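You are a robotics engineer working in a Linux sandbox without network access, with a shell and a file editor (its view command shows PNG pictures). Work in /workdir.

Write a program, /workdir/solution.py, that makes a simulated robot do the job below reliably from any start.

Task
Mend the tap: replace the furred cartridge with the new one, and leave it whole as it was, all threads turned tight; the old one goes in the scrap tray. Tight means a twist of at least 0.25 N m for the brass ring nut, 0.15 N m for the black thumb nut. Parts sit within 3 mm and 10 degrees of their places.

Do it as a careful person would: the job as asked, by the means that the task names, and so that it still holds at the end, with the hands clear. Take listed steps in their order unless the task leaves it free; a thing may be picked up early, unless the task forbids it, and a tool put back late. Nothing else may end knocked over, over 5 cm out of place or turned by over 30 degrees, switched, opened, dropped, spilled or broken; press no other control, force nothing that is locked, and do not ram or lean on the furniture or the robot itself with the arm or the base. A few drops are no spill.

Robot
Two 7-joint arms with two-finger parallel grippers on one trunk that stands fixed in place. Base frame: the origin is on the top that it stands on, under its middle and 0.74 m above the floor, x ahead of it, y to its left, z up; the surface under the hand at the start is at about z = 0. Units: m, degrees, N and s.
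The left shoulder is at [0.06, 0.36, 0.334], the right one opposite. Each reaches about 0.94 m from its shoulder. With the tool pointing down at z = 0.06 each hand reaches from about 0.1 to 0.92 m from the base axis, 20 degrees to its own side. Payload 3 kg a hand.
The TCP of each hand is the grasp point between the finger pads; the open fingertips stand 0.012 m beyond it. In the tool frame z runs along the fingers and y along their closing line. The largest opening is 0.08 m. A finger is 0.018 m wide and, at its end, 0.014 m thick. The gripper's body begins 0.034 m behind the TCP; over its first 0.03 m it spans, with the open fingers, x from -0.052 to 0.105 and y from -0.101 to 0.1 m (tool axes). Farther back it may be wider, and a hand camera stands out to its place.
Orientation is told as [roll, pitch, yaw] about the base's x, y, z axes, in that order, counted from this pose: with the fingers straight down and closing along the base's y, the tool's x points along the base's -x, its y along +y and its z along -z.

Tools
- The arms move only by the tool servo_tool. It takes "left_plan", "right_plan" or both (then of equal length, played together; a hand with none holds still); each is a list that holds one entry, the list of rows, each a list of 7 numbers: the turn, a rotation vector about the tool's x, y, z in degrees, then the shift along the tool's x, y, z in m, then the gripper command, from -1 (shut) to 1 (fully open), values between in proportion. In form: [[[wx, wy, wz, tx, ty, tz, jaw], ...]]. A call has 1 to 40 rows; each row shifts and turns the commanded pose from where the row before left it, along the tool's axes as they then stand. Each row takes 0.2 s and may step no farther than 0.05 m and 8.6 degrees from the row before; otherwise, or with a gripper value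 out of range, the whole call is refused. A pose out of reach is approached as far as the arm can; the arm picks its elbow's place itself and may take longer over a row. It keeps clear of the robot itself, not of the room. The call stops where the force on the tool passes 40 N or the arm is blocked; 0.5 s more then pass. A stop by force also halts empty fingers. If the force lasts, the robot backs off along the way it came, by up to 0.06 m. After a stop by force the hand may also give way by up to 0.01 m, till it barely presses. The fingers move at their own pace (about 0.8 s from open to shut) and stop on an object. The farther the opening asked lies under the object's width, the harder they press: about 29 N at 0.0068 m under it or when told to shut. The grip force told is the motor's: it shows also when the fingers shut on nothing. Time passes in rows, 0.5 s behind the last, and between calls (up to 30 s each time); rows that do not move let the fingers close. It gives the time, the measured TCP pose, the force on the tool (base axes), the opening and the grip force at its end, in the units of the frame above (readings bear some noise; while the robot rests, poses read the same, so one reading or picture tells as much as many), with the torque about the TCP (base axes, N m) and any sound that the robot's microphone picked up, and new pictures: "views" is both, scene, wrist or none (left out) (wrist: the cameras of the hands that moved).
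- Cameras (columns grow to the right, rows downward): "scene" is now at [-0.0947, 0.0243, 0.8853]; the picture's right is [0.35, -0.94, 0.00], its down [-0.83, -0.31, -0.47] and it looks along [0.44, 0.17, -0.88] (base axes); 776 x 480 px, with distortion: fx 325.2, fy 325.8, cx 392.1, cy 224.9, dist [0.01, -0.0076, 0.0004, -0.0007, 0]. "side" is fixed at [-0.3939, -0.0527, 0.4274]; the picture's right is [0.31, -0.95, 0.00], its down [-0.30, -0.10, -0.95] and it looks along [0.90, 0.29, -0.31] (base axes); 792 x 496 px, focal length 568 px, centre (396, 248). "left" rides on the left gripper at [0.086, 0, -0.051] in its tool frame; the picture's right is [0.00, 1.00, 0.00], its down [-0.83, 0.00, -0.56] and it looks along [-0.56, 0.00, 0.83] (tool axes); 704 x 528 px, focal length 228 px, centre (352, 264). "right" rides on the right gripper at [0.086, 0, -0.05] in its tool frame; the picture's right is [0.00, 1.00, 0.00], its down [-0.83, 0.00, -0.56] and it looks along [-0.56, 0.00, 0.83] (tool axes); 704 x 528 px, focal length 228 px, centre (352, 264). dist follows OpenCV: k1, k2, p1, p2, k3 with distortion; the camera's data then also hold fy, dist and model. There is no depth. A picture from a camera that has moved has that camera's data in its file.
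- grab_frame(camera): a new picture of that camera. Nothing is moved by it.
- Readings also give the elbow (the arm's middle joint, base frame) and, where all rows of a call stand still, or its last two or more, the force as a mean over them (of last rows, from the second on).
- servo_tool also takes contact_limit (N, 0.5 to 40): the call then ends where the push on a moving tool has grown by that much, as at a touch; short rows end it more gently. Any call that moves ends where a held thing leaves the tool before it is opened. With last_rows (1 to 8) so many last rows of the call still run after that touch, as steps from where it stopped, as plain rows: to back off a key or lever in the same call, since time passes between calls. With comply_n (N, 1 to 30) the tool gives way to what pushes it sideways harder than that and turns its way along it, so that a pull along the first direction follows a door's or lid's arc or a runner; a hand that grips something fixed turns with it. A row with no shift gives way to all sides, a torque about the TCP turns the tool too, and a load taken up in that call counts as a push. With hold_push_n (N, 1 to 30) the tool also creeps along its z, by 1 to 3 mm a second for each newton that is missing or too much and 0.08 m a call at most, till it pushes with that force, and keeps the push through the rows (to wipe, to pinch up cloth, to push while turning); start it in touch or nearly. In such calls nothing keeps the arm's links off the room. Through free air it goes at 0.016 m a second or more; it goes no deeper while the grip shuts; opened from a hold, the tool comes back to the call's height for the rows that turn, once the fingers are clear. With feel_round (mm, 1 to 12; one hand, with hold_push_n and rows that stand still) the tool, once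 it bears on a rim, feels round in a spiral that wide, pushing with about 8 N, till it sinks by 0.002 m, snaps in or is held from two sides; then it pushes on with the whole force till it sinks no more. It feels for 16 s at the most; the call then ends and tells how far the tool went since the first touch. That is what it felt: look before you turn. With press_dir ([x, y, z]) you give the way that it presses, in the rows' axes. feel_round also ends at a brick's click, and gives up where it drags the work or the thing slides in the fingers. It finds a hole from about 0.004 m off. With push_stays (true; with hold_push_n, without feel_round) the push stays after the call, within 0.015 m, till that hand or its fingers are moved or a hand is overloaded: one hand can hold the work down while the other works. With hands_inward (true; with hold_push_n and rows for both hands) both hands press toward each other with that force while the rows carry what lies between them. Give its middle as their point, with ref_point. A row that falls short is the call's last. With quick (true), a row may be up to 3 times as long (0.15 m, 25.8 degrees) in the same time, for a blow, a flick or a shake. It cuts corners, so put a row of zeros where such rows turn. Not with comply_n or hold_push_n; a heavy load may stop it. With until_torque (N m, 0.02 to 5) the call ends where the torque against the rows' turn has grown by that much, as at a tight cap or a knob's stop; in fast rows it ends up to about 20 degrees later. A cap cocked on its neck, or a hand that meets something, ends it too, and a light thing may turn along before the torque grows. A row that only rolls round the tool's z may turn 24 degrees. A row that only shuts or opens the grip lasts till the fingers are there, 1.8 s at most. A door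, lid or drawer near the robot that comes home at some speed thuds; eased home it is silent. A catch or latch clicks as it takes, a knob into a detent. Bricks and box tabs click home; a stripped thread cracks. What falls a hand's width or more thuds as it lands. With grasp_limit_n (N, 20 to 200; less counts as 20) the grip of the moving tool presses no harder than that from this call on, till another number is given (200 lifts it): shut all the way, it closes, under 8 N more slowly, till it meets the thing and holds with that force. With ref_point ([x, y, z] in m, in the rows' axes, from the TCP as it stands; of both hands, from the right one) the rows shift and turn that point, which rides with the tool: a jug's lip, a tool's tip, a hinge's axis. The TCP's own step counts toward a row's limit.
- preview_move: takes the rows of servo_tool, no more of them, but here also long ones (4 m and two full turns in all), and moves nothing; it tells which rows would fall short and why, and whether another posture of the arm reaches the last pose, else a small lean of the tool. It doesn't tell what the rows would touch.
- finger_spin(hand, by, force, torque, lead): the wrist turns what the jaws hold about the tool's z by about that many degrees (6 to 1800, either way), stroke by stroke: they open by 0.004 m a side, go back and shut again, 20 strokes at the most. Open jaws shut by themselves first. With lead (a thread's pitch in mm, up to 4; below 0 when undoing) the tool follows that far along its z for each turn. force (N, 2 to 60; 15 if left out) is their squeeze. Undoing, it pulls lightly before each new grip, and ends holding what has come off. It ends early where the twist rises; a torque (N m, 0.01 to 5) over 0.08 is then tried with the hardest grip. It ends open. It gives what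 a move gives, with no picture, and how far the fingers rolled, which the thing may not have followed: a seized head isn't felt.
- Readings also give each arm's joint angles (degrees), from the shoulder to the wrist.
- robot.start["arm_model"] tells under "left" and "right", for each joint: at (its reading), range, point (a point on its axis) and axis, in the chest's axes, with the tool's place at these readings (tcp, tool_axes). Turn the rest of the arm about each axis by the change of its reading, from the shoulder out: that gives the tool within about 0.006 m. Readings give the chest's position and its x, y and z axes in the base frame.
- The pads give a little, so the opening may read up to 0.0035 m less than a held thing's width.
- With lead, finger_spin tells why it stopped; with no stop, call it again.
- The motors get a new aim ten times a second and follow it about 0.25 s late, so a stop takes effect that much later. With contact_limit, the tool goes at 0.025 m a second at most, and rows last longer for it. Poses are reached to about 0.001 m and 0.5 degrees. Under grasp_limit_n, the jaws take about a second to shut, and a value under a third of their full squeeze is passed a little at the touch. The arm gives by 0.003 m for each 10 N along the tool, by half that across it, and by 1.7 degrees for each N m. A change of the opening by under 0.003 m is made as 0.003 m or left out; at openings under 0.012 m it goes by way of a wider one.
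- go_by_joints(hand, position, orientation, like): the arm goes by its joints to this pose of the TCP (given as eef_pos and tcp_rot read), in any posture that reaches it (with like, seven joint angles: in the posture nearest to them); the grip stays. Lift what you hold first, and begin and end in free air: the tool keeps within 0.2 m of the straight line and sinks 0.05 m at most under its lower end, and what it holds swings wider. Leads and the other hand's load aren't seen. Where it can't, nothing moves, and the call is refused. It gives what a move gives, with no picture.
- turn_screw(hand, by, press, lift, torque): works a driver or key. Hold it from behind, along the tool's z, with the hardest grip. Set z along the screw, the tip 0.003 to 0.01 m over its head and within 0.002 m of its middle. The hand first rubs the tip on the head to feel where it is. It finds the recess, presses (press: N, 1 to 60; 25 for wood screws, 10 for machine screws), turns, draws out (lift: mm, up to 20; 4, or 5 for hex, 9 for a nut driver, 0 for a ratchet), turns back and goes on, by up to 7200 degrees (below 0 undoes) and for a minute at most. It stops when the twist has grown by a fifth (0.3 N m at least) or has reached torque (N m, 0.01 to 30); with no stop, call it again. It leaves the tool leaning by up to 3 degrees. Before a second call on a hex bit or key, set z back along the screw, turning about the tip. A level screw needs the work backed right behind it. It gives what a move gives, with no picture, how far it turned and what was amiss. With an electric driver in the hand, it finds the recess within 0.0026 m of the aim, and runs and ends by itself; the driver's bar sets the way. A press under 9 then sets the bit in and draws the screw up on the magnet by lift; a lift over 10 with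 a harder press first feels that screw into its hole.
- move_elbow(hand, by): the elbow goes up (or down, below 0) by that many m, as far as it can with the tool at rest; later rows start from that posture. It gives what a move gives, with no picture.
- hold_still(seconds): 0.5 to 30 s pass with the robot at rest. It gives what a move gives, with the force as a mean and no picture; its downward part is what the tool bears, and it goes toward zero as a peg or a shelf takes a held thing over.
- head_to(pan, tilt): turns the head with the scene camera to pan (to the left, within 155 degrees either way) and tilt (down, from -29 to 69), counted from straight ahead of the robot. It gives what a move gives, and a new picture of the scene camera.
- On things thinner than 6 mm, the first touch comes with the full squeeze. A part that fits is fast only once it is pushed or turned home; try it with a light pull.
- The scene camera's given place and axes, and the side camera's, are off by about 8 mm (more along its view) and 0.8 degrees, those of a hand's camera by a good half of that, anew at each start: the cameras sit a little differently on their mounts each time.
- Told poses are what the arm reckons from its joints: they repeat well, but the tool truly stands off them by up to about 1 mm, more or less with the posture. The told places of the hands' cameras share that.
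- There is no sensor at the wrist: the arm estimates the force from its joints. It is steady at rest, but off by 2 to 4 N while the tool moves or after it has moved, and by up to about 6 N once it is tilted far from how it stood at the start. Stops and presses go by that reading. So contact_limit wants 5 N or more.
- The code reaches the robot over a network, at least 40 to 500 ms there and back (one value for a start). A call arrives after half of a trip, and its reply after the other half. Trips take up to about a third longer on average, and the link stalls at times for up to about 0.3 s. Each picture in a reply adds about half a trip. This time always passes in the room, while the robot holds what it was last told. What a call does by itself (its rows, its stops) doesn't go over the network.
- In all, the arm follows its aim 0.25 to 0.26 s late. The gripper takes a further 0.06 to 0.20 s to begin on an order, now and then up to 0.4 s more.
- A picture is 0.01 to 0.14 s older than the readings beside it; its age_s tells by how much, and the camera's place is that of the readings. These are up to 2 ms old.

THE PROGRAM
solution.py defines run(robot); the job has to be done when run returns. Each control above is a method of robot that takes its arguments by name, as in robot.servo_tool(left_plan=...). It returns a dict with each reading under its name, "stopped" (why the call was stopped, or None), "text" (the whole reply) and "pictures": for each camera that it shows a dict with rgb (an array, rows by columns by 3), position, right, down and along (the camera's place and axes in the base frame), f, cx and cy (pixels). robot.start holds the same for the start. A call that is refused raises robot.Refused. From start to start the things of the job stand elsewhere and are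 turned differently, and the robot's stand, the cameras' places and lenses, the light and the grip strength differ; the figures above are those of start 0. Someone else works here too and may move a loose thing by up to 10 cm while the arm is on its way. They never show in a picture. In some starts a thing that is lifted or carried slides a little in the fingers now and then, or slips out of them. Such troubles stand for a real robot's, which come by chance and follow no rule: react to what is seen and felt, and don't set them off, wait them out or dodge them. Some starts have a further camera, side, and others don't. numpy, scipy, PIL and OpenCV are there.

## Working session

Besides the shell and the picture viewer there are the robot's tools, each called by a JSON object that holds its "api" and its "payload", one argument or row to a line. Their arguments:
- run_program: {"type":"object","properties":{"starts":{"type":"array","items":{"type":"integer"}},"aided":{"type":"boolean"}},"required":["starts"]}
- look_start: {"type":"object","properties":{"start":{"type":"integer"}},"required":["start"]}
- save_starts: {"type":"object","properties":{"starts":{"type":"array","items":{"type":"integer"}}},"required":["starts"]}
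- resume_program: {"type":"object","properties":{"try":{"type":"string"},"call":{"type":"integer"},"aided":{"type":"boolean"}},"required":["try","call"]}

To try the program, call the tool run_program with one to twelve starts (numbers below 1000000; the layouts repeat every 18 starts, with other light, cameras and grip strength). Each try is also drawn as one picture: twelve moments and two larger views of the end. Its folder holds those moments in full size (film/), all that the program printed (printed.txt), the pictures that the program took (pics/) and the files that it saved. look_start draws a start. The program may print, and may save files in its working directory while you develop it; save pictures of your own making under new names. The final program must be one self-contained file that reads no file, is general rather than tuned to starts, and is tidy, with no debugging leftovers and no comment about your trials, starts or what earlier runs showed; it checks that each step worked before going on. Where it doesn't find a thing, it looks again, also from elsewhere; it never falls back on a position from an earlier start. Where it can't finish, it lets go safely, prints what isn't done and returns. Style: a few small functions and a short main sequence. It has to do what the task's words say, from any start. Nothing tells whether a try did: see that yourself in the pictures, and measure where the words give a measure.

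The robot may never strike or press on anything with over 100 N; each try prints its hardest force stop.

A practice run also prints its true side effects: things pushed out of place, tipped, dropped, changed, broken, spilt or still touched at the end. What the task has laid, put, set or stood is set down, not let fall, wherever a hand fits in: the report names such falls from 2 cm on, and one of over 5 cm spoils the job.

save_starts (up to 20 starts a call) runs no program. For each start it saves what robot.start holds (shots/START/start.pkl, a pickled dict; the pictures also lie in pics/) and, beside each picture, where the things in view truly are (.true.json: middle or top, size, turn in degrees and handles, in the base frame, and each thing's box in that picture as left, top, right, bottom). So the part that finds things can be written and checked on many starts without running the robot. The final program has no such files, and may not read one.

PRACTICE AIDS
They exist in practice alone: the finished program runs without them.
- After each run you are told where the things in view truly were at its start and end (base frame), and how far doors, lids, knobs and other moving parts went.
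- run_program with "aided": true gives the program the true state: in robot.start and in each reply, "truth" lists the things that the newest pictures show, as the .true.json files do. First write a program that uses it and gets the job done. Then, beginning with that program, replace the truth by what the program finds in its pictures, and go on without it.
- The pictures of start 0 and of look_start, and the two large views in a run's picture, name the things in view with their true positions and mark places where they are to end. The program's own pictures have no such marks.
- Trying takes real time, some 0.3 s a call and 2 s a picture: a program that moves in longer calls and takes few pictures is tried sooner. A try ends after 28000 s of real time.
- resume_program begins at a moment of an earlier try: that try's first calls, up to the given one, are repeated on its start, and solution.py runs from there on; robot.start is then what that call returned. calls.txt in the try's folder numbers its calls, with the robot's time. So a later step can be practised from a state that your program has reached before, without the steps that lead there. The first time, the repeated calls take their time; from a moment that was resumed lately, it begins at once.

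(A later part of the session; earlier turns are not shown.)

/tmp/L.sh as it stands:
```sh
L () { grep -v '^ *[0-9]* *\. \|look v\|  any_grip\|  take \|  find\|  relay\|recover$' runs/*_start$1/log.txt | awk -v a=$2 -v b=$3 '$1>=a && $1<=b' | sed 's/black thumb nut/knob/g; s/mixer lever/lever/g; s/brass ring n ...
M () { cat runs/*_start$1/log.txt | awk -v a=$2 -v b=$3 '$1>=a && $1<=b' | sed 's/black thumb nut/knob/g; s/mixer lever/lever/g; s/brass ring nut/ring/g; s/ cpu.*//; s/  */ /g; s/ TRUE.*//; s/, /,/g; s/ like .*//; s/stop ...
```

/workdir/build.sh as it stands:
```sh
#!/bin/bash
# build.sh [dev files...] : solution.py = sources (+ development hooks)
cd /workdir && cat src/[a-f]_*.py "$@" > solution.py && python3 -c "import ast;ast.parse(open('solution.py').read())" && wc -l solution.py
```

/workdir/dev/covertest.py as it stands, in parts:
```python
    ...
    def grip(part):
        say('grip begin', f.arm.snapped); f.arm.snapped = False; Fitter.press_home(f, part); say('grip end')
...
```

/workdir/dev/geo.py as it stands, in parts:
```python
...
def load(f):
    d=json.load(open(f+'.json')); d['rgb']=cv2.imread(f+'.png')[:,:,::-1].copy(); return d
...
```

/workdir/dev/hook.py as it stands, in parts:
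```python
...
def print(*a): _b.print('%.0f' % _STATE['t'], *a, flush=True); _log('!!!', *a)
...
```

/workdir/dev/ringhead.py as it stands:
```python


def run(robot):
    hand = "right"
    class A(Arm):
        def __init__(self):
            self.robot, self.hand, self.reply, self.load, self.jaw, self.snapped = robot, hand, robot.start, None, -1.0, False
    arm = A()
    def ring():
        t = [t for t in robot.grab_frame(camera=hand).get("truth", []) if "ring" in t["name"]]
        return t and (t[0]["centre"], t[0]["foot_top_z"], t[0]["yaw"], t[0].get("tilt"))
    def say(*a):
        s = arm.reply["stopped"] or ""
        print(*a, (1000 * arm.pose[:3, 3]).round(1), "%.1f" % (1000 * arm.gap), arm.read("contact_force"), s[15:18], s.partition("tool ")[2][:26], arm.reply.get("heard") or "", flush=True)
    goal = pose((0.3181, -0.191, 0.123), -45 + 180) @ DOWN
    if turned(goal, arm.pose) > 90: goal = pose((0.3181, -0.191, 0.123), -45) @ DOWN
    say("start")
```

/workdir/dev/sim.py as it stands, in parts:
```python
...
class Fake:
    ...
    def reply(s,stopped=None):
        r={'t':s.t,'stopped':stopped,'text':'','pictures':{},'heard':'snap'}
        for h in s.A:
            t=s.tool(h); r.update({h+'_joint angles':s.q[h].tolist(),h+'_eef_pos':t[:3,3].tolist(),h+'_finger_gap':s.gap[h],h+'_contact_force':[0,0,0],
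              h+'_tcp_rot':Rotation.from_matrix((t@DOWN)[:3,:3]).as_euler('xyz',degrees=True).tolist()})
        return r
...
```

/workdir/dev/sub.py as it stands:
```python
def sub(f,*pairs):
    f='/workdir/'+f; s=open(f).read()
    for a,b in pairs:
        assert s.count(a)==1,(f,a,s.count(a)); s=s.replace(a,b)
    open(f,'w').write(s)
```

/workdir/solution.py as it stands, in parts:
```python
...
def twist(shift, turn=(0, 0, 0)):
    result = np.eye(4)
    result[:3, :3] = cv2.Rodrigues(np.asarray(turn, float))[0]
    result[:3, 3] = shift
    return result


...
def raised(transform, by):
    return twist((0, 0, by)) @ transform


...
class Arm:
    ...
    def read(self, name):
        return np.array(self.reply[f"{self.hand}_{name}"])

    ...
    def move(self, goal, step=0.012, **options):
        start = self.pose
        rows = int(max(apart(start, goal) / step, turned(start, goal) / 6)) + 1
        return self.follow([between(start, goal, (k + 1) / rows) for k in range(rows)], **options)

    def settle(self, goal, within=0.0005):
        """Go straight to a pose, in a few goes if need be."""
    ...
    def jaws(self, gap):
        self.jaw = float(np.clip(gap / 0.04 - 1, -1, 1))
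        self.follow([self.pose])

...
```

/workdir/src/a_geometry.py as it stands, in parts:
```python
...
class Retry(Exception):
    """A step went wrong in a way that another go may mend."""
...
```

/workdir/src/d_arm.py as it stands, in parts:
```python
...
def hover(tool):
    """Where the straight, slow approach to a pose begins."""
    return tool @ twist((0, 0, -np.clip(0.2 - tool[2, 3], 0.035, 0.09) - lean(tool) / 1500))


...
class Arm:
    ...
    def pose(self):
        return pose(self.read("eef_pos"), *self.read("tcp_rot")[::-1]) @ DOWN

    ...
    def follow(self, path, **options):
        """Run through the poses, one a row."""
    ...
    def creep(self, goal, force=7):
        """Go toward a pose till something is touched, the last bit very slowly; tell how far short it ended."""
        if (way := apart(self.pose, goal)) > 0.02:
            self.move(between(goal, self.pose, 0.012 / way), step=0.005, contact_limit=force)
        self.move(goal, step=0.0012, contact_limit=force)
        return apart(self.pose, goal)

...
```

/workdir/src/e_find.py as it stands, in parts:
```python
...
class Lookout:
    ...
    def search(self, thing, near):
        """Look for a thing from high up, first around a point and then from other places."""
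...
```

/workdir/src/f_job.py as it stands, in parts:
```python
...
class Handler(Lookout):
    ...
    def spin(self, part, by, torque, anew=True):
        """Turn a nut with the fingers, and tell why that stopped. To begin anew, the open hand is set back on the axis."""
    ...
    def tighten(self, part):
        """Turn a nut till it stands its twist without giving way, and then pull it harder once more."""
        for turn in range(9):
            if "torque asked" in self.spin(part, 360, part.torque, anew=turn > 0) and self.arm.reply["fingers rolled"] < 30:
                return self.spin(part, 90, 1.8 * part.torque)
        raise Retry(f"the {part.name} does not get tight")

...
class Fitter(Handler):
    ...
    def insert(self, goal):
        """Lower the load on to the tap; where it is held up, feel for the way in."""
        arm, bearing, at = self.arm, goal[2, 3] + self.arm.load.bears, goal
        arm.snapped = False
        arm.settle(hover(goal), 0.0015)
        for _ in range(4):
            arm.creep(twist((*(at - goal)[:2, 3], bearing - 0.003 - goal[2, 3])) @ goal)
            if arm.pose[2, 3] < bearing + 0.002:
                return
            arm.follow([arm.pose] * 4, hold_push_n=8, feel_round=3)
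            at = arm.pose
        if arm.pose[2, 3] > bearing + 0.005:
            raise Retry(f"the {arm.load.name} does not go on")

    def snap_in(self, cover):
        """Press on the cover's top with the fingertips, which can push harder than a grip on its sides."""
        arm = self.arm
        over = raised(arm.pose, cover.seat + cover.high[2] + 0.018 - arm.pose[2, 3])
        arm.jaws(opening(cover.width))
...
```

```bash
cd /workdir && cat src/c_sight.py; cat dev/L.sh; ls runs | tail -30
```

```text
# ------------------------------------------------------------------- sight

# Middle and spread of log(red / green), log(blue / green) and log(green), counted from the table's.
COLOURS = {"table": ((-0.03, 0.01, 0.0), (0.16, 0.1, 0.7)), "wood": ((-0.27, -0.14, 0.35), (0.13, 0.11, 0.6)),
           "yellow": ((-0.32, -0.7, 0.6), (0.2, 0.35, 0.7)), "blue": ((-0.8, 0.48, -0.1), (0.4, 0.28, 1.2)),
           "white": ((-0.47, 0.07, 0.95), (0.17, 0.14, 0.6)), "black": ((-0.47, 0.09, -0.5), (0.22, 0.17, 0.8)),
           "chrome": ((-0.47, 0.07, 0.6), (0.2, 0.17, 1.0)), "brass": ((-0.15, -0.6, 0.2), (0.35, 0.28, 1.3)),
           "beige": ((-0.38, -0.06, 0.6), (0.17, 0.14, 0.9))}
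# Leeways: how far a fit may shift (m) and turn (rad) a pose.
FLAT = (0.008, 0.008, 0, 0, 0, 0.2)
FREE = (0.006, 0.006, 0.004, 0.1, 0.1, 0.2)
ON_STEM = (0.0005, 0.0005, 0.005, 0.03, 0.03, 0.1)
IN_HAND = (0.004, 0.0002, 0.004, 0.01, 0.04, 0.05)
FIXED = (0,) * 6
FULL = 30000


def sample(image, pixels):
    """The image's values at pixels given as rows by columns by 2."""
    return cv2.remap(image, np.asarray(pixels, np.float32), None, cv2.INTER_LINEAR, borderMode=cv2.BORDER_REPLICATE)


class View:
    """A picture and its camera. The things may hide one another, and so may the screens: (owner, solids, pose)."""

    def __init__(self, picture, things, mount=np.eye(4), screens=()):
        self.told = np.eye(4)
        self.told[:3] = np.transpose([picture[key] for key in ("right", "down", "along", "position")])
        self.pose, self.things, self.screens, self.maps = self.told @ mount, things, list(screens), {}
        self.focal = np.array([picture["f"], picture.get("fy", picture["f"])])
        self.centre = np.array([picture["cx"], picture["cy"]]) - 0.5
        self.shades = cv2.GaussianBlur(np.log(picture["rgb"].astype(np.float32) + 12), (0, 0), 0.7)
        tones = self.shades @ np.float32([[1, 0, 0], [-1, -1, 1], [0, 1, 0]])
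        red = tones[::4, ::4][tones[::4, ::4, :2].sum(2) > 0.22]
        self.tones = tones - np.median(np.r_[red, [(0.55, -0.19, 4.3)] * 200], axis=0).astype(np.float32)

    def project(self, points):
        to_camera, focal, centre = (array.astype(points.dtype) for array in (inv(self.pose), self.focal, self.centre))
        local = apply(to_camera, points)
        return local[..., :2] / np.maximum(local[..., 2:], 0.001) * focal + centre

    def sees(self, points, pieces=()):
        pixels = self.project(points)
        seen = ((pixels > 5) & (pixels < np.array(self.shades.shape[1::-1]) - 6)).all(1)
        for owner, solids, where in self.screens + [(thing, thing.solids, thing.pose) for thing in self.things]:
            if owner not in pieces and where is not None:
                eye, local = apply(inv(where), self.pose[:3, 3]), apply(inv(where), points)
                for solid in solids:
                    seen[seen] = ~solid.hides(eye, local[seen])
        return seen

    def shows(self, colour, points, blur):
        """How much the picture has that colour at each point."""
        like = self.likeness(colour, blur)
        pixels = self.project(points).round().astype(int).clip(0, np.array(like.shape[::-1]) - 1)
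        return like[pixels[:, 1], pixels[:, 0]] / FULL

    def likeness(self, colour, blur):
        """How much each pixel has that colour, from 0 to FULL."""
        if (colour, blur) not in self.maps:
            middle, spread = np.float32(COLOURS[colour])
            like = np.exp(-(((self.tones - middle) / spread) ** 2).sum(2))
            self.maps[colour, blur] = np.int16(FULL * cv2.GaussianBlur(like, (0, 0), blur))
        return self.maps[colour, blur]

    def pixels_per_metre(self, point):
        return self.focal[0] / norm(point - self.pose[:3, 3])

    def outline(self, thing, where):
        """The edges that show: their places, their runs, their colours and the side that the colour is on."""
        eye = apply(inv(where), self.pose[:3, 3])
        places, runs, normals = thing.edges[:, 0], thing.edges[:, 1], thing.edges[:, 2:]
        facing = np.einsum("efk,ek->ef", normals, eye - places) > 0
        crease = np.einsum("ek,ek->e", normals[:, 0], normals[:, 1]) < 0.85
        shown = (facing[:, 0] != facing[:, 1]) | (facing[:, 0] & crease)
        for solid in thing.solids:
            shown[shown] = ~solid.hides(eye, places[shown])
        shown[shown] = self.sees(apply(where, places[shown]), thing.pieces)
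        # Chrome shows its own colour only on faces that mirror the ceiling.
        coloured = facing & ((thing.colours != "chrome")[:, None] | (normals @ where[2, :3] > 0.5))
        side = (coloured[:, 0] * 1.0 - coloured[:, 1]) * (thing.colours != "")
        return apply(where, places[shown]), runs[shown] @ where[:3, :3].T, thing.colours[shown], side[shown]

    def crossing(self, outline):
        """An outline's pixels, the way across it at each, and the length that each stands for."""
        pixels = self.project(outline[0])
        along = self.project(outline[0] + outline[1]) - pixels
        length = norm(along, axis=1) + 1e-9
        return pixels, along[:, ::-1] * [1, -1] / length[:, None], length

    def colour_steps(self, outline, pixels, across, blur):
        """How far each outline point's colour drops across it, at a row of pixels for each point."""
        steps, colours, side = np.zeros(pixels.shape[:2], np.float32), outline[2], outline[3]
        blur = 2 ** (round(2 * np.log2(max(blur, 1))) / 2)
        for colour in np.unique(colours[side != 0]):
            some, like = colours == colour, self.likeness(colour, blur)
            inward = np.float32(across * side[:, None])[some, None]
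            steps[some] = sample(like, pixels[some] + inward) - sample(like, pixels[some] - inward)
        return steps * np.float32(1.25 * blur / FULL)

    def match(self, outline, pixels, across, reach):
        """The offset from each point to an edge across it, and its weight. Far edges are told by colour."""
        offsets = np.arange(-reach - 1, reach + 1.1, 0.5)
        lines = pixels[:, None] + offsets[:, None] * across[:, None]
        if reach > 3:
            slope = 0.4 * self.colour_steps(outline, lines[:, 1:-1], across, reach / 6).clip(0)
        else:
            shades = sum(sample(self.shades, lines + k * across[:, None, ::-1] * [1, -1]) for k in (-1, 0, 1)) / 3
            slope = norm(shades[:, 2:] - shades[:, :-2], axis=2)
        before, here, after, offsets = slope[:, :-2], slope[:, 1:-1], slope[:, 2:], offsets[2:-2]
        merit = ((here >= before) & (here > after)) * np.minimum(here, 0.25) * np.exp(-(offsets / reach) ** 2)
        best = np.arange(len(pixels)), merit.argmax(1)
        nudge = (before - after)[best] / np.minimum((before - 2 * here + after)[best], -1e-6)
        return offsets[best[1]] + 0.25 * nudge.clip(-1, 1), (merit[best] > 0) * (here[best] / 0.12 - 0.2).clip(0, 1)


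def fit(thing, start, views, leeway, mount_leeway=FIXED, axes=np.eye(4), reaches=(12, 8, 5, 3, 2, 2)):
    """Shift and turn a pose, within the leeway along the axes, till the outline lies on the pictures' edges.

    With mount_leeway the views' cameras are corrected too.
    """
    spread, change = np.r_[leeway, mount_leeway] + 1e-9, np.zeros(12)
    cameras, frame = [view.pose for view in views], twist(start[:3, 3] - axes[:3, 3]) @ axes
    where = start
    for reach in reaches:
        rows = [np.zeros((0, 14))]
        for view in views:
            outline = view.outline(thing, where)
            if len(outline[0]):
                pixels, across, length = view.crossing(outline)
                offset, weight = view.match(outline, pixels, across, reach)
                local = apply(inv(view.pose), outline[0])
                pull = np.c_[across, -(across * local[:, :2]).sum(1) / local[:, 2]] * view.focal[0] / local[:, 2:]
                framed = pull @ view.pose[:3, :3].T @ frame[:3, :3]
                arms = apply(inv(frame), outline[0]) - change[:3]
                rows.append(np.c_[framed, np.cross(arms, framed), -pull, -np.cross(local, pull),
                                  offset, weight * length.clip(max=3) / 3])
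        rows = np.concatenate(rows)
        rates, offset, weight, step = rows[:, :12] * spread, rows[:, 12], rows[:, 13], np.zeros(12)
        for _ in range(5):
            trust = weight / (1 + ((offset - rates @ step) * 4 / reach) ** 2) * 0.4
            step = np.linalg.solve((rates.T * trust) @ rates + np.eye(12), (rates.T * trust) @ offset - change / spread)
        change += step * spread
        where = frame @ twist(change[:3], change[3:6]) @ inv(frame) @ start
        for view, camera in zip(views, cameras):
            view.pose = camera @ twist(change[6:9], change[9:])
    return where


def evidence(thing, where, views):
    """How much speaks for a pose, in pixels of outline, and which share of the outline is found."""
    found = total = 0.0
    for view in views:
        outline = view.outline(thing, where)
        if len(outline[0]):
            pixels, across, length = view.crossing(outline)
            offset, weight = view.match(outline, pixels, across, 2)
            steps = view.colour_steps(outline, pixels[:, None], across, 1.4)[:, 0]
            found += (weight * np.exp(-offset ** 2) + 1.3 * steps) @ length
            total += (1 + abs(outline[3])) @ length
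    return found - 0.3 * total, found / (total + 10)


def best_shift(thing, where, views, shifts, step):
    """The pose, shifted so that the thing's colours agree best with the pictures, after its score."""
    score = np.zeros(len(shifts))
    for view in views:
        outline, scale = view.outline(thing, where), view.pixels_per_metre(where[:3, 3])
        outline = [column[outline[3] != 0][::2] for column in outline]
        _, across, length = view.crossing(outline)
        pixels = view.project(np.float32(outline[0][:, None]) + np.float32(shifts))
        score += length @ (view.colour_steps(outline, pixels, across, 0.7 * step * scale) - 0.15) / scale
    return score.max(), twist(shifts[score.argmax()]) @ where


def guesses(thing, views, patches, step, rests):
    """Poses at which the thing's colours show, if it rests on a place in one of the patches; the best come first."""
    found = [best_shift(thing, twist(places[0]) @ rest, views, places - places[0], step)
             for places in patches for rest in rests]
    return [where for _, where in sorted(found, key=lambda guess: -guess[0])]


def coloured_patches(thing, views, places):
    """The few groups of places that show most of the thing's main colour, each with its middle first."""
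    middles = places + (0, 0, min(thing.high[2] / 2, thing.size / 4))
    seen, coloured = np.zeros(len(places), bool), np.zeros(len(places), int)
    for view in views:
        sees = view.sees(middles, thing.pieces)
        seen |= sees
        coloured += sees * np.digitize(view.shows(thing.solids[0].colour, middles, 1), (0.15, 0.3, 0.6))
    spots, places = KDTree(places.repeat(coloured, axis=0)), places[seen]
    hints = spots.query_ball_point(places, 0.3 * thing.size, return_length=True)
    for _ in range(5):
        if hints.any():
            lead = places[hints.argmax()]
            near = norm(places - lead, axis=1) < 0.55 * thing.size
            hints[near] = 0
            yield np.r_[[lead], places[near]]


def likeliest(thing, starts, views, leeway, **options):
    """The best of the poses fitted from these starts, and the share of its outline that is found."""
    fits = [fit(thing, start, views, leeway, reaches=reaches, **options)
            for start in starts for reaches in ((3, 2, 2), (8, 5, 3, 2, 2))]
    scores = [evidence(thing, where, views) for where in fits]
    return max(((score, where, share) for where, (score, share) in zip(fits, scores)),
               key=lambda result: result[0], default=(0, None, 0))[1:]


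def measure(thing, expected, views, leeway, axes=np.eye(4)):
    """Like likeliest, for a thing within about twice the leeway of where it is expected."""
    ticks = [np.arange(-round(2000 * room), round(2000 * room) + 1) * 0.001 for room in leeway[:3]]
    shifts = np.stack(np.meshgrid(*ticks), -1).reshape(-1, 3) @ axes[:3, :3].T
    return likeliest(thing, [expected, best_shift(thing, expected, views, shifts, 0.001)[1]], views, leeway, axes=axes)


def distinct(poses, distance):
    """The poses that are not near an earlier one."""
    return [where for k, where in enumerate(poses) if all(apart(where, other) > distance for other in poses[:k])]
L () { grep -v '^ *[0-9]* *\. \|look v\|  any_grip\|  take \|  find\|  relay\|recover$' $(ls -d /workdir/runs/*_start$1 | tail -1)/log.txt | awk -v a=$2 -v b=$3 '$1>=a && $1<=b' | sed 's/black thumb nut/knob/g; s/mixer lever/lever/g; s/brass ring nut/ring/g; s/ cpu.*//; s/  */ /g' | cut -c1-170; }
M () { cat $(ls -d /workdir/runs/*_start$1 | tail -1)/log.txt | awk -v a=$2 -v b=$3 '$1>=a && $1<=b' | sed 's/black thumb nut/knob/g; s/mixer lever/lever/g; s/brass ring nut/ring/g; s/ cpu.*//; s/  */ /g; s/, /,/g; s/ like .*\]//; s/stopped in row \([0-9]*\) ([a-z ]*): the force on the tool/STOP\1/' | cut -c1-${4:-190}; }
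026_start124
026_start135
026_start137
026_start139
027_start140
027_start141
027_start142
027_start143
027_start144
027_start145
027_start146
027_start147
028_start148
028_start149
028_start150
028_start151
028_start152
028_start153
028_start154
028_start155
028_start156
028_start157
029_start137
029_start139
030_start139
031_start139
032_start139
033_start139
034_start139
035_start139
```

```bash
cd /workdir && for d in runs/02[5-9]_*; do [ -f $d/log.txt ] && python3 - "$d" <<'E'
import sys,re
d=sys.argv[1]; cur=None; out=[]; ins=False
for l in open(d+'/log.txt'):
    m=re.search(r'fit_on (\w+ \w+)',l)
    if m: cur=m.group(1).split()[1]
    if ' insert ' in l: ins=True; out.append(cur+':'); continue
    if ins:
        m=re.search(r'\. \w (\w+) \(([-\d.]+) ([-\d.]+) ([-\d.]+)',l)
        ind=len(l[5:])-len(l[5:].lstrip())
        if not m or ind<4: ins=False; continue
        if m.group(1)=='feel': out[-1]+='F(%s>%s)'%(prev,m.group(4))
        prev=m.group(4)
print(d[5:], ' '.join(o for o in out if 'F' in o))
E
done; source dev/L.sh; grep -n "fit_on black" runs/029_start139/log.txt; sed -n '445,462p' runs/029_start139/calls.txt | cut -c1-200
```

```text
025_start0 
025_start136 cartridge:F(170.4>144.9) lever:F(157.0>142.7)
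025_start137 
025_start139 cartridge:F(164.6>141.1) lever:F(150.9>142.7)
025_start15 
025_start16 
025_start3 
025_start7 
026_start124 
026_start135 cover:F(128.4>126.1)
026_start137 
026_start139 
027_start140 
027_start141 cover:F(128.1>126.1)
027_start142 cartridge:F(165.9>143.2)
027_start143 cartridge:F(162.7>141.3)
027_start144 cartridge:F(165.0>140.6)
027_start145 cartridge:F(165.2>140.9)
027_start146 cartridge:F(145.9>140.5)
027_start147 
028_start148 
028_start149 cartridge:F(165.3>156.9)F(154.6>141.2)
028_start150 lever:F(158.9>143.7) thumb:F(170.0>167.6)
028_start151 cartridge:F(162.9>141.2) lever:F(157.6>142.8)
028_start152 cartridge:F(163.7>141.6) ring:F(131.1>125.1)
028_start153 cartridge:F(163.9>140.6) thumb:F(170.3>167.9)
028_start154 
028_start155 
028_start156 cartridge:F(171.0>141.1)
028_start157 cartridge:F(174.5>144.5)
029_start137 
029_start139 cartridge:F(163.6>141.3) lever:F(145.5>143.9)
539: 1050  fit_on black thumb nut@(188.5 -14.3 0.1 y126 t0)
445 1061.6 s servo_tool
446 1062.9 s servo_tool
447 1066.1 s servo_tool
448 1068.0 s go_by_joints
449 1068.3 s grab_frame
450 1070.2 s servo_tool
451 1072.9 s servo_tool
452 1101.5 s finger_spin
453 1102.5 s servo_tool
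454 1107.8 s servo_tool
455 1108.8 s servo_tool
456 1128.7 s finger_spin
457 1129.6 s servo_tool
458 1135.0 s servo_tool
459 1154.9 s finger_spin
460 1156.3 s servo_tool
461 1161.7 s servo_tool
462 1162.6 s servo_tool
```

```bash
cd /workdir && sed -n '539,575p' runs/029_start139/log.txt | cut -c1-200; head -20 runs/034_start139/rows.txt; head -12 runs/035_start139/rows.txt
```

```text
 1050  fit_on black thumb nut@(188.5 -14.3 0.1 y126 t0)
 1050   take black thumb nut@(188.5 -14.3 0.1 y126 t0)
 1051    . r rows (317.6 -191.3 200.9 y135 t0) gap 46.6 F [0.4, -0.9, -0.4] q [32, -31, 2, 171, 1, 40, 78]   
 1053    . r joints (187.6 -14.1 104.3 y-162 t0) gap 46.6 F [0.4, -1.4, 1.3] q [65, 0, 5, 162, -1, 18, 52] like [70, 0, 0, 162, 0, 18, 52]  
 1053     look v067
 1053    = confirm black thumb nut@(188.0 -14.3 0.1 y126 t0)  share 0.63 TRUE [0.188, -0.014, 0.009] z[0.0, 0.017] y111.0 t0 cpu 0.1
 1058    . r creep (188.8 -14.1 26.7 y-162 t0) gap 46.6 F [0.6, -0.8, 1.7] q [68, 17, 1, 159, -1, 4, 52]   
 1061    . r creep (187.2 -14.1 14.1 y-162 t0) gap 46.6 F [0.9, -1.2, 1.7] q [70, 20, 0, 158, -1, 1, 53]   
 1062    . r rows (188.0 -14.7 14.5 y-162 t0) gap 46.6 F [0.7, -1.8, 1.1] q [68, 20, 1, 158, -1, 2, 52]   
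 1063    . r rows (188.0 -14.7 14.5 y-162 t0) gap 23.4 F [0.5, -1.8, 1.0] q [68, 20, 1, 158, -1, 2, 52]   
 1066    . r rows (188.5 -15.0 104.7 y-162 t0) gap 23.4 F [0.1, -1.0, 0.2] q [66, 0, 3, 162, 1, 19, 51]   
 1068   . r joints (317.5 -190.8 200.0 y171 t0) gap 23.4 F [0.5, -0.8, -0.1] q [32, -31, 1, 171, 1, 40, 41] like [33, -31, 0, 171, 0, 40, 42]  
 1068   look v068
 1068   = grasp [-0.6 -0.  -0.1] tilt 1.3 turn 1.3 share 0.46 (317.5 -190.7 185.5 y99 t0) TRUE [0.318, -0.191, 0.194] z[0.185, 0.203] y85.0 t0
 1068   insert (318.1 -191.0 164.5 y171 t180)
 1070    . r creep (318.6 -191.2 177.0 y171 t0) gap 23.4 F [-0.6, -1.0, 2.6] q [32, -26, 1, 172, 1, 34, 41]   
 1073    . r creep (318.3 -191.1 169.8 y171 t0) gap 23.4 F [-0.4, -1.0, 1.9] q [32, -24, 2, 172, 1, 33, 42]  stopped in row 9 (right hand): the force on the tool changed by as much as was asked; the  
 1073   tighten black thumb nut@(318.1 -191.0 153.3 y-45 t0)
 1102    . r spin (318.6 -191.0 169.3 y171 t0) gap 37.4 F [0.8, -1.5, 0.2] q [16, -26, 22, 171, 16, 34, 32]   ['fingers rolled: 360.0']
 1102    . r rows (318.6 -191.0 169.3 y171 t0) gap 37.4 F [0.8, -1.7, 0.2] q [16, -26, 22, 171, 16, 34, 32]   
 1108    . r rows (318.6 -191.3 169.7 y-12 t0) gap 37.4 F [-0.3, -0.6, 1.1] q [46, -25, -16, 171, -12, 34, -126]   
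 1109    . r rows (318.3 -191.3 166.5 y-12 t1) gap 37.4 F [-0.6, -0.5, 1.5] q [45, -25, -16, 172, -13, 32, -126]   
 1129    . r spin (318.8 -191.0 165.7 y167 t0) gap 37.8 F [1.1, -0.4, 2.1] q [12, -25, 26, 171, 20, 34, 33]   ['fingers rolled: 360.0']
 1130    . r rows (318.8 -191.0 165.8 y167 t0) gap 37.8 F [1.2, -0.5, 2.1] q [12, -25, 26, 171, 20, 34, 33]   
 1135    . r rows (318.4 -191.0 166.0 y-14 t0) gap 37.8 F [-0.5, -0.6, 1.1] q [42, -24, -12, 172, -10, 32, -126]   
 1155    . r spin (317.9 -190.9 165.0 y165 t0) gap 37.9 F [-0.8, -1.4, 1.2] q [14, -25, 24, 172, 18, 33, 36]   ['fingers rolled: 360.0']
 1156    . r rows (317.9 -190.9 165.0 y165 t0) gap 34.9 F [-0.9, -1.3, 1.1] q [14, -25, 24, 172, 18, 33, 37]   
 1162    . r rows (317.4 -190.8 164.7 y-13 t1) gap 34.9 F [-0.3, -1.0, 1.2] q [44, -24, -14, 172, -12, 32, -125]   
 1163    . r rows (318.4 -191.3 164.7 y-13 t0) gap 34.9 F [-0.6, -0.8, 1.7] q [45, -24, -15, 172, -11, 32, -126]   
 1178    . r spin (318.6 -191.5 164.4 y-58 t0) gap 37.8 F [0.0, -0.8, 1.2] q [38, -23, -6, 172, -4, 31, -86]  the twist at the wrist rose to the torque asked for ['fingers rolled: 88.0']
 1180    . r rows (318.5 -191.5 164.3 y-58 t0) gap 34.8 F [0.2, -0.8, 1.2] q [38, -23, -6, 172, -4, 31, -86]   
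 1182    . r rows (318.4 -191.5 164.0 y1 t0) gap 34.8 F [0.4, -0.2, 1.4] q [47, -24, -18, 172, -14, 32, -138]   
 1183    . r rows (318.4 -191.4 165.1 y1 t0) gap 34.8 F [-0.1, -0.4, 1.4] q [47, -24, -18, 172, -14, 32, -138]   
 1184    . r rows (318.3 -191.1 164.1 y1 t0) gap 34.8 F [-0.4, -0.4, 1.7] q [47, -24, -18, 172, -14, 32, -138]   
 1197    . r spin (317.3 -190.9 164.2 y-9 t0) gap 38.8 F [1.3, -2.5, 0.6] q [46, -24, -16, 172, -12, 32, -130]  the twist at the wrist rose to the torque asked for ['fingers rolled: 1.0']
 1198    . r rows (317.3 -190.9 164.1 y-9 t0) gap 35.8 F [1.3, -2.5, 0.4] q [46, -24, -16, 172, -12, 32, -130]   
 1200    . r rows (317.3 -190.9 164.0 y6 t0) gap 35.8 F [0.6, -1.8, 2.1] q [48, -24, -19, 172, -15, 32, -143]   
0 0.0012 [ 0.4 -0.1 -2. ] [ 2.  4. -2.] changed by as much as was  ENG  
1 0.0012 [-0.6 -0.1 -3.4] [ 2.  1. -2.] changed by as much as was  free  
2 0.005 [-0.1 -0.1 -1.8] [ 1.  0. -2.] changed by as much as was  ENG  
3 0.0012 [-0.1 -0.4 -1.7] [ 2.  0. -0.] changed by as much as was  ENG  
4 0.0012 [ 0.   0.  -1.6] [-1.  0. -2.] changed by as much as was  ENG  
5 0.005 [ 0.6 -0.9 -7.1] [ 1.  1. -0.] changed by as much as was  free  
6 0.0012 [ 0.   0.  -1.4] [ 1.  2. -1.] changed by as much as was  ENG  
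7 0.0012 [-0.1 -0.1 -1.5] [ 3. -0. -2.] changed by as much as was  ENG  
8 0.005 [-0.5  0.1 -3.1] [ 2.  1. -1.] changed by as much as was  ENG  
9 0.0012 [-0.6 -0.1 -3.2] [ 1. -0. -2.] changed by as much as was  ENG  
10 0.0012 [-0.1 -0.4 -8.6] [ 1. -0.  0.] changed by as much as was  free  
11 0.005 [-0.4 -0.  -3.4] [ 1.  0. -3.] changed by as much as was  ENG  
12 0.0012 [ 0.8 -0.1 -9.5] [ 0.  1. -0.] changed by as much as was  free  
13 0.0012 [-0.2  0.1 -3.6] [ 2.  1. -2.] changed by as much as was  ENG  
14 0.005 [-0.4 -0.6 -8.6] [ 1.  2. -1.] changed by as much as was  free  
15 0.0012 [ 0.9  0.1 -3. ] [ 0.  1. -2.] changed by as much as was  ENG  
16 0.0012 [ 0.1 -0.6 -8.2] [ 1.  1. -1.] changed by as much as was  free  
17 0.005 [ 0.8 -0.  -3. ] [ 2.  0. -2.] changed by as much as was  ENG  
18 0.0012 [-0.2 -0.4 -3.7] [ 1.  1. -2.] changed by as much as was  ENG  
19 0.0012 [ 0.1 -0.1 -2.3] [ 1.  1. -3.] changed by as much as was  ENG  
0 [ 0.3 -0.  -3.5]  ENG  ([0.318, -0.191, 0.115], [0.106, 0.123], 76.0, 0)
1 [ 0.1  0.  -4.1]  ENG  ([0.318, -0.191, 0.115], [0.106, 0.123], 76.0, 0)
2 [ 0.5  0.2 -4.8]  ENG  ([0.318, -0.191, 0.115], [0.106, 0.123], 77.0, 0)
3 [ 0.1 -0.1 -5.2]  ENG  ([0.318, -0.191, 0.115], [0.106, 0.123], 76.0, 0)
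4 [ 0.3 -0.1 -4.9]  ENG  ([0.318, -0.191, 0.115], [0.106, 0.123], 76.0, 0)
5 [ 0.4 -0.4 -4.5]  ENG  ([0.318, -0.191, 0.115], [0.106, 0.123], 76.0, 0)
6 [ 0.1 -0.5 -5.2]  ENG  ([0.318, -0.191, 0.115], [0.106, 0.123], 77.0, 0)
7 [ 0.4 -0.7 -4.9]  ENG  ([0.318, -0.191, 0.115], [0.106, 0.123], 77.0, 0)
8 [ 0.6 -0.1 -5.1]  ENG  
9 [-0.5  0.1 -5.2]  ENG  
10 [-0.4 -0.1 -4. ]  ENG  
11 [ 0.1  0.3 -5.5]  ENG  
```

```bash
cd /workdir && sed -e 's/"ring" in t/"thumb" in t/' -e 's/goal = pose((0.3181, -0.191, 0.123), -45 + 180) @ DOWN/goal = pose((0.3181, -0.191, 0.1648), 171 - 180) @ DOWN/' -e '/if turned(goal/d' dev/ringhead.py > dev/knobhead.py && cat > /tmp/t.py <<'E'
    rng = np.random.default_rng(1); out = open("rows.txt", "w"); n = 0
    short = lambda s: s.partition("tool ")[2][:26]
    for k in range(130):
        d = rng.uniform(-0.4, 0.4, 2)
        g = goal @ twist((*d / 1000, 0))
        try:
            arm.settle(raised(g, 0.012), 0.001)
            s = arm.move(g, step=0.0012, contact_limit=7); at = (1000 * (inv(goal) @ arm.pose)[:3, 3]).round(1); f = arm.read("contact_force").round()
            r = ring() if k < 8 else ""
            held = arm.move(raised(arm.pose, 0.005), step=0.0012, contact_limit=5); s2 = arm.move(raised(arm.pose, 0.012), step=0.002)
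            print(k, at, f, short(s), "ENG" if held else "free", short(s2), "%.1f" % (1000 * arm.gap), r, file=out, flush=True)
        except Retry as e: print(k, e, file=out)
        if arm.gap < 0.02: arm.jaws(0.04); arm.settle(raised(goal, 0.003), 0.001); arm.jaws(0); arm.move(raised(arm.pose, 0.014), step=0.002)
        if arm.gap < 0.02: print("lost", file=out); break
E
cat src/[a-d]_*.py dev/knobhead.py /tmp/t.py > solution.py; tail -5 dev/knobhead.py
```

```text
    def say(*a):
        s = arm.reply["stopped"] or ""
        print(*a, (1000 * arm.pose[:3, 3]).round(1), "%.1f" % (1000 * arm.gap), arm.read("contact_force"), s[15:18], s.partition("tool ")[2][:26], arm.reply.get("heard") or "", flush=True)
    goal = pose((0.3181, -0.191, 0.1648), 171 - 180) @ DOWN
    say("start")
```

{"api": "resume_program", "payload": {
  "try": "029_start139",
  "call": 450,
  "aided": true
}}

```text
start 139: the program ran to its end; ended at 1911 s after 552 calls; force stops 0; side effects: mixer knob is still touched; picture: runs/036_start139/film.png
truly, at the start (base frame, m): cartridge middle [0.084, -0.163, 0.04], turned 69.0 degrees; mixer lever middle [0.34, -0.212, 0.139], turned -45.0 degrees; chrome cover middle [0.318, -0.191, 0.112], turned -45.0 degrees; black thumb nut middle [0.318, -0.191, 0.158], turned -45.0 degrees; mixer scrap top [0.495, -0.382, 0.004], turned -45.0 degrees; leaflet middle [0.566, -0.01, 0.133], turned -61.0 degrees; scrap tray middle [0.495, -0.382, 0.015], turned -45.0 degrees
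truly, at the end (base frame, m): cartridge middle [0.317, -0.192, 0.118], turned -45.0 degrees; mixer lever middle [0.34, -0.213, 0.138], turned -45.0 degrees; brass ring nut middle [0.318, -0.191, 0.11], turned 74.0 degrees; chrome cover middle [0.318, -0.191, 0.112], turned -49.0 degrees; black thumb nut middle [0.318, -0.191, 0.173], turned 82.0 degrees; furred cartridge middle [0.496, -0.381, 0.044], turned -72.0 degrees; mixer scrap top [0.495, -0.382, 0.004], turned -45.0 degrees; scrap tray middle [0.495, -0.382, 0.015], turned -45.0 degrees; leaflet middle [0.566, -0.01, 0.133], turned -61.0 degrees
start [ 318.1 -190.9  177.3] 23.4 [ 0.4 -2.1  1.3]
```

```bash
cd /workdir && head -30 runs/036_start139/rows.txt; grep -c ENG runs/036_start139/rows.txt; grep -c free runs/036_start139/rows.txt; grep -v "changed by as much" runs/036_start139/rows.txt | head
```

```text
0 [ 0.3  0.1 -3. ] [-1. -1.  2.] changed by as much as was  ENG  23.4 ([0.318, -0.191, 0.161], [0.153, 0.17], 84.0, 0)
1 [-0.1  0.1 -3.1] [ 0. -2.  2.] changed by as much as was  ENG  23.3 ([0.318, -0.191, 0.161], [0.153, 0.17], 83.0, 0)
2 [ 0.1 -0.1 -3.3] [0. 1. 1.] changed by as much as was  ENG  23.2 ([0.318, -0.191, 0.161], [0.153, 0.17], 83.0, 0)
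3 [ 0.1 -0.  -3.7] [ 0. -0.  1.] changed by as much as was  ENG  23.2 ([0.318, -0.191, 0.161], [0.153, 0.17], 83.0, 0)
4 [-0.   0.  -3.7] [ 1. -1.  2.] changed by as much as was  ENG  23.2 ([0.318, -0.191, 0.161], [0.153, 0.17], 83.0, 0)
5 [-0.   0.  -4.2] [ 1. -1.  2.] changed by as much as was  ENG  23.2 ([0.318, -0.191, 0.161], [0.153, 0.17], 82.0, 0)
6 [ 0.2  0.1 -4.4] [-1. -0.  2.] changed by as much as was  ENG  23.2 ([0.318, -0.191, 0.161], [0.153, 0.17], 82.0, 0)
7 [ 0.1 -0.2 -4.7] [ 0. -2.  2.] changed by as much as was  ENG  23.2 ([0.318, -0.191, 0.161], [0.153, 0.17], 82.0, 0)
8 [ 0.2  0.1 -5. ] [ 1. -0.  2.] changed by as much as was  ENG  23.2 
9 [-0.4 -0.1 -7.4] [-0.  0.  3.] changed by as much as was  free  23.2 
10 [ 0.2 -0.1 -5.2] [-0. -1.  2.] changed by as much as was  ENG  23.2 
11 [ 0.5  0.  -5.7] [ 0. -2.  3.] changed by as much as was  ENG  23.2 
12 [ 0.6 -0.2 -5.9] [ 1. -1.  1.] changed by as much as was  ENG  23.2 
13 [ 0.4 -0.2 -6.1] [ 0. -1.  2.] changed by as much as was  ENG  23.2 
14 [-0.5  0.1 -8.9] [-0. -2.  1.] changed by as much as was  free  23.2 
15 [-0.4 -0.3 -8.8] [ 0. -1.  2.] changed by as much as was  free  23.2 
16 [ 0.5 -0.1 -6.7] [ 1. -1.  3.] changed by as much as was  ENG  23.2 
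17 [ 0.2 -0.  -6.5] [-2. -2.  4.] changed by as much as was  ENG  23.2 
18 [ 0.4  0.1 -6.7] [ 0. -1.  2.] changed by as much as was  ENG  23.2 
19 [-0.   0.  -7.1] [ 0. -1.  3.] changed by as much as was  ENG  23.2 
20 [-0.1 -0.1 -7.4] [ 1. -1.  3.] changed by as much as was  ENG  23.2 
21 [-0.1  0.1 -7.5] [ 2. -1.  1.] changed by as much as was  ENG  23.2 
22 [ 0.1 -0.1 -7.5] [ 0. -2.  2.] changed by as much as was  ENG  23.0 
23 [-0.   0.  -7.6] [ 0. -4.  2.] changed by as much as was  ENG  23.0 
24 [-0.   0.  -7.5] [ 0. -1.  2.] changed by as much as was  ENG  23.0 
25 [ 0.1 -0.  -7.8] [ 1. -1.  1.] changed by as much as was  ENG  23.0 
26 [-0.2  0.  -7.8] [-0. -2.  2.] changed by as much as was  ENG  23.0 
27 [-0.  -0.1 -7.8] [ 0. -2.  2.] changed by as much as was  ENG  23.0 
28 [ 0.3 -0.  -7.7] [-1. -2.  2.] changed by as much as was  ENG  23.0 
29 [ 0.1 -0.1 -7.9] [-0. -1.  2.] changed by as much as was  ENG  23.0 
105
25
```

```bash
cd /workdir && python3 - <<'E'
exec(open('/workdir/dev/sub.py').read())
sub('src/f_job.py',
('''        """Lower the load on to the tap; where it is held up, feel for the way in."""
        arm, bearing, at = self.arm, goal[2, 3] + self.arm.load.bears, goal
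        arm.snapped = False
        arm.settle(hover(goal), 0.0015)
        for _ in range(4):
            arm.creep(twist((*(at - goal)[:2, 3], bearing - 0.003 - goal[2, 3])) @ goal)
            if arm.pose[2, 3] < bearing + 0.002:
                return
            arm.follow([arm.pose] * 4, hold_push_n=8, feel_round=3)
            at = arm.pose
        if arm.pose[2, 3] > bearing + 0.005:
            raise Retry(f"the {arm.load.name} does not go on")
''','''        """Lower the load on to the tap; where it is held up, feel for the way in.

        The ring nut stays just over its thread, to settle on it once it is out of the stiff grip.
        """
        arm, part, at = self.arm, self.arm.load, goal
        aim, low_enough = part.bears + np.array((0.002, 0.0038) if part is self.scene.ring else (-0.003, 0.002))
        arm.snapped = False
        arm.settle(hover(goal), 0.0015)
        for _ in range(4):
            arm.creep(twist((*(at - goal)[:2, 3], aim)) @ goal)
            if (arm.pose - goal)[2, 3] < low_enough:
                return
            arm.follow([arm.pose] * 4, hold_push_n=8, feel_round=3)
            at = arm.pose
        if (arm.pose - goal)[2, 3] > low_enough + 0.003:
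            raise Retry(f"the {part.name} does not go on")
'''),
('''            if "torque asked" in self.spin(part, 360, part.torque, anew=turn > 0) and self.arm.reply["fingers rolled"] < 30:
''','''            stopped = self.spin(part, 360, part.torque, anew=turn > 0 or part is self.scene.ring)
            if "torque asked" in stopped and self.arm.reply["fingers rolled"] < 30:
'''))
E
./build.sh dev/hook.py
```

```text
1535 solution.py
```

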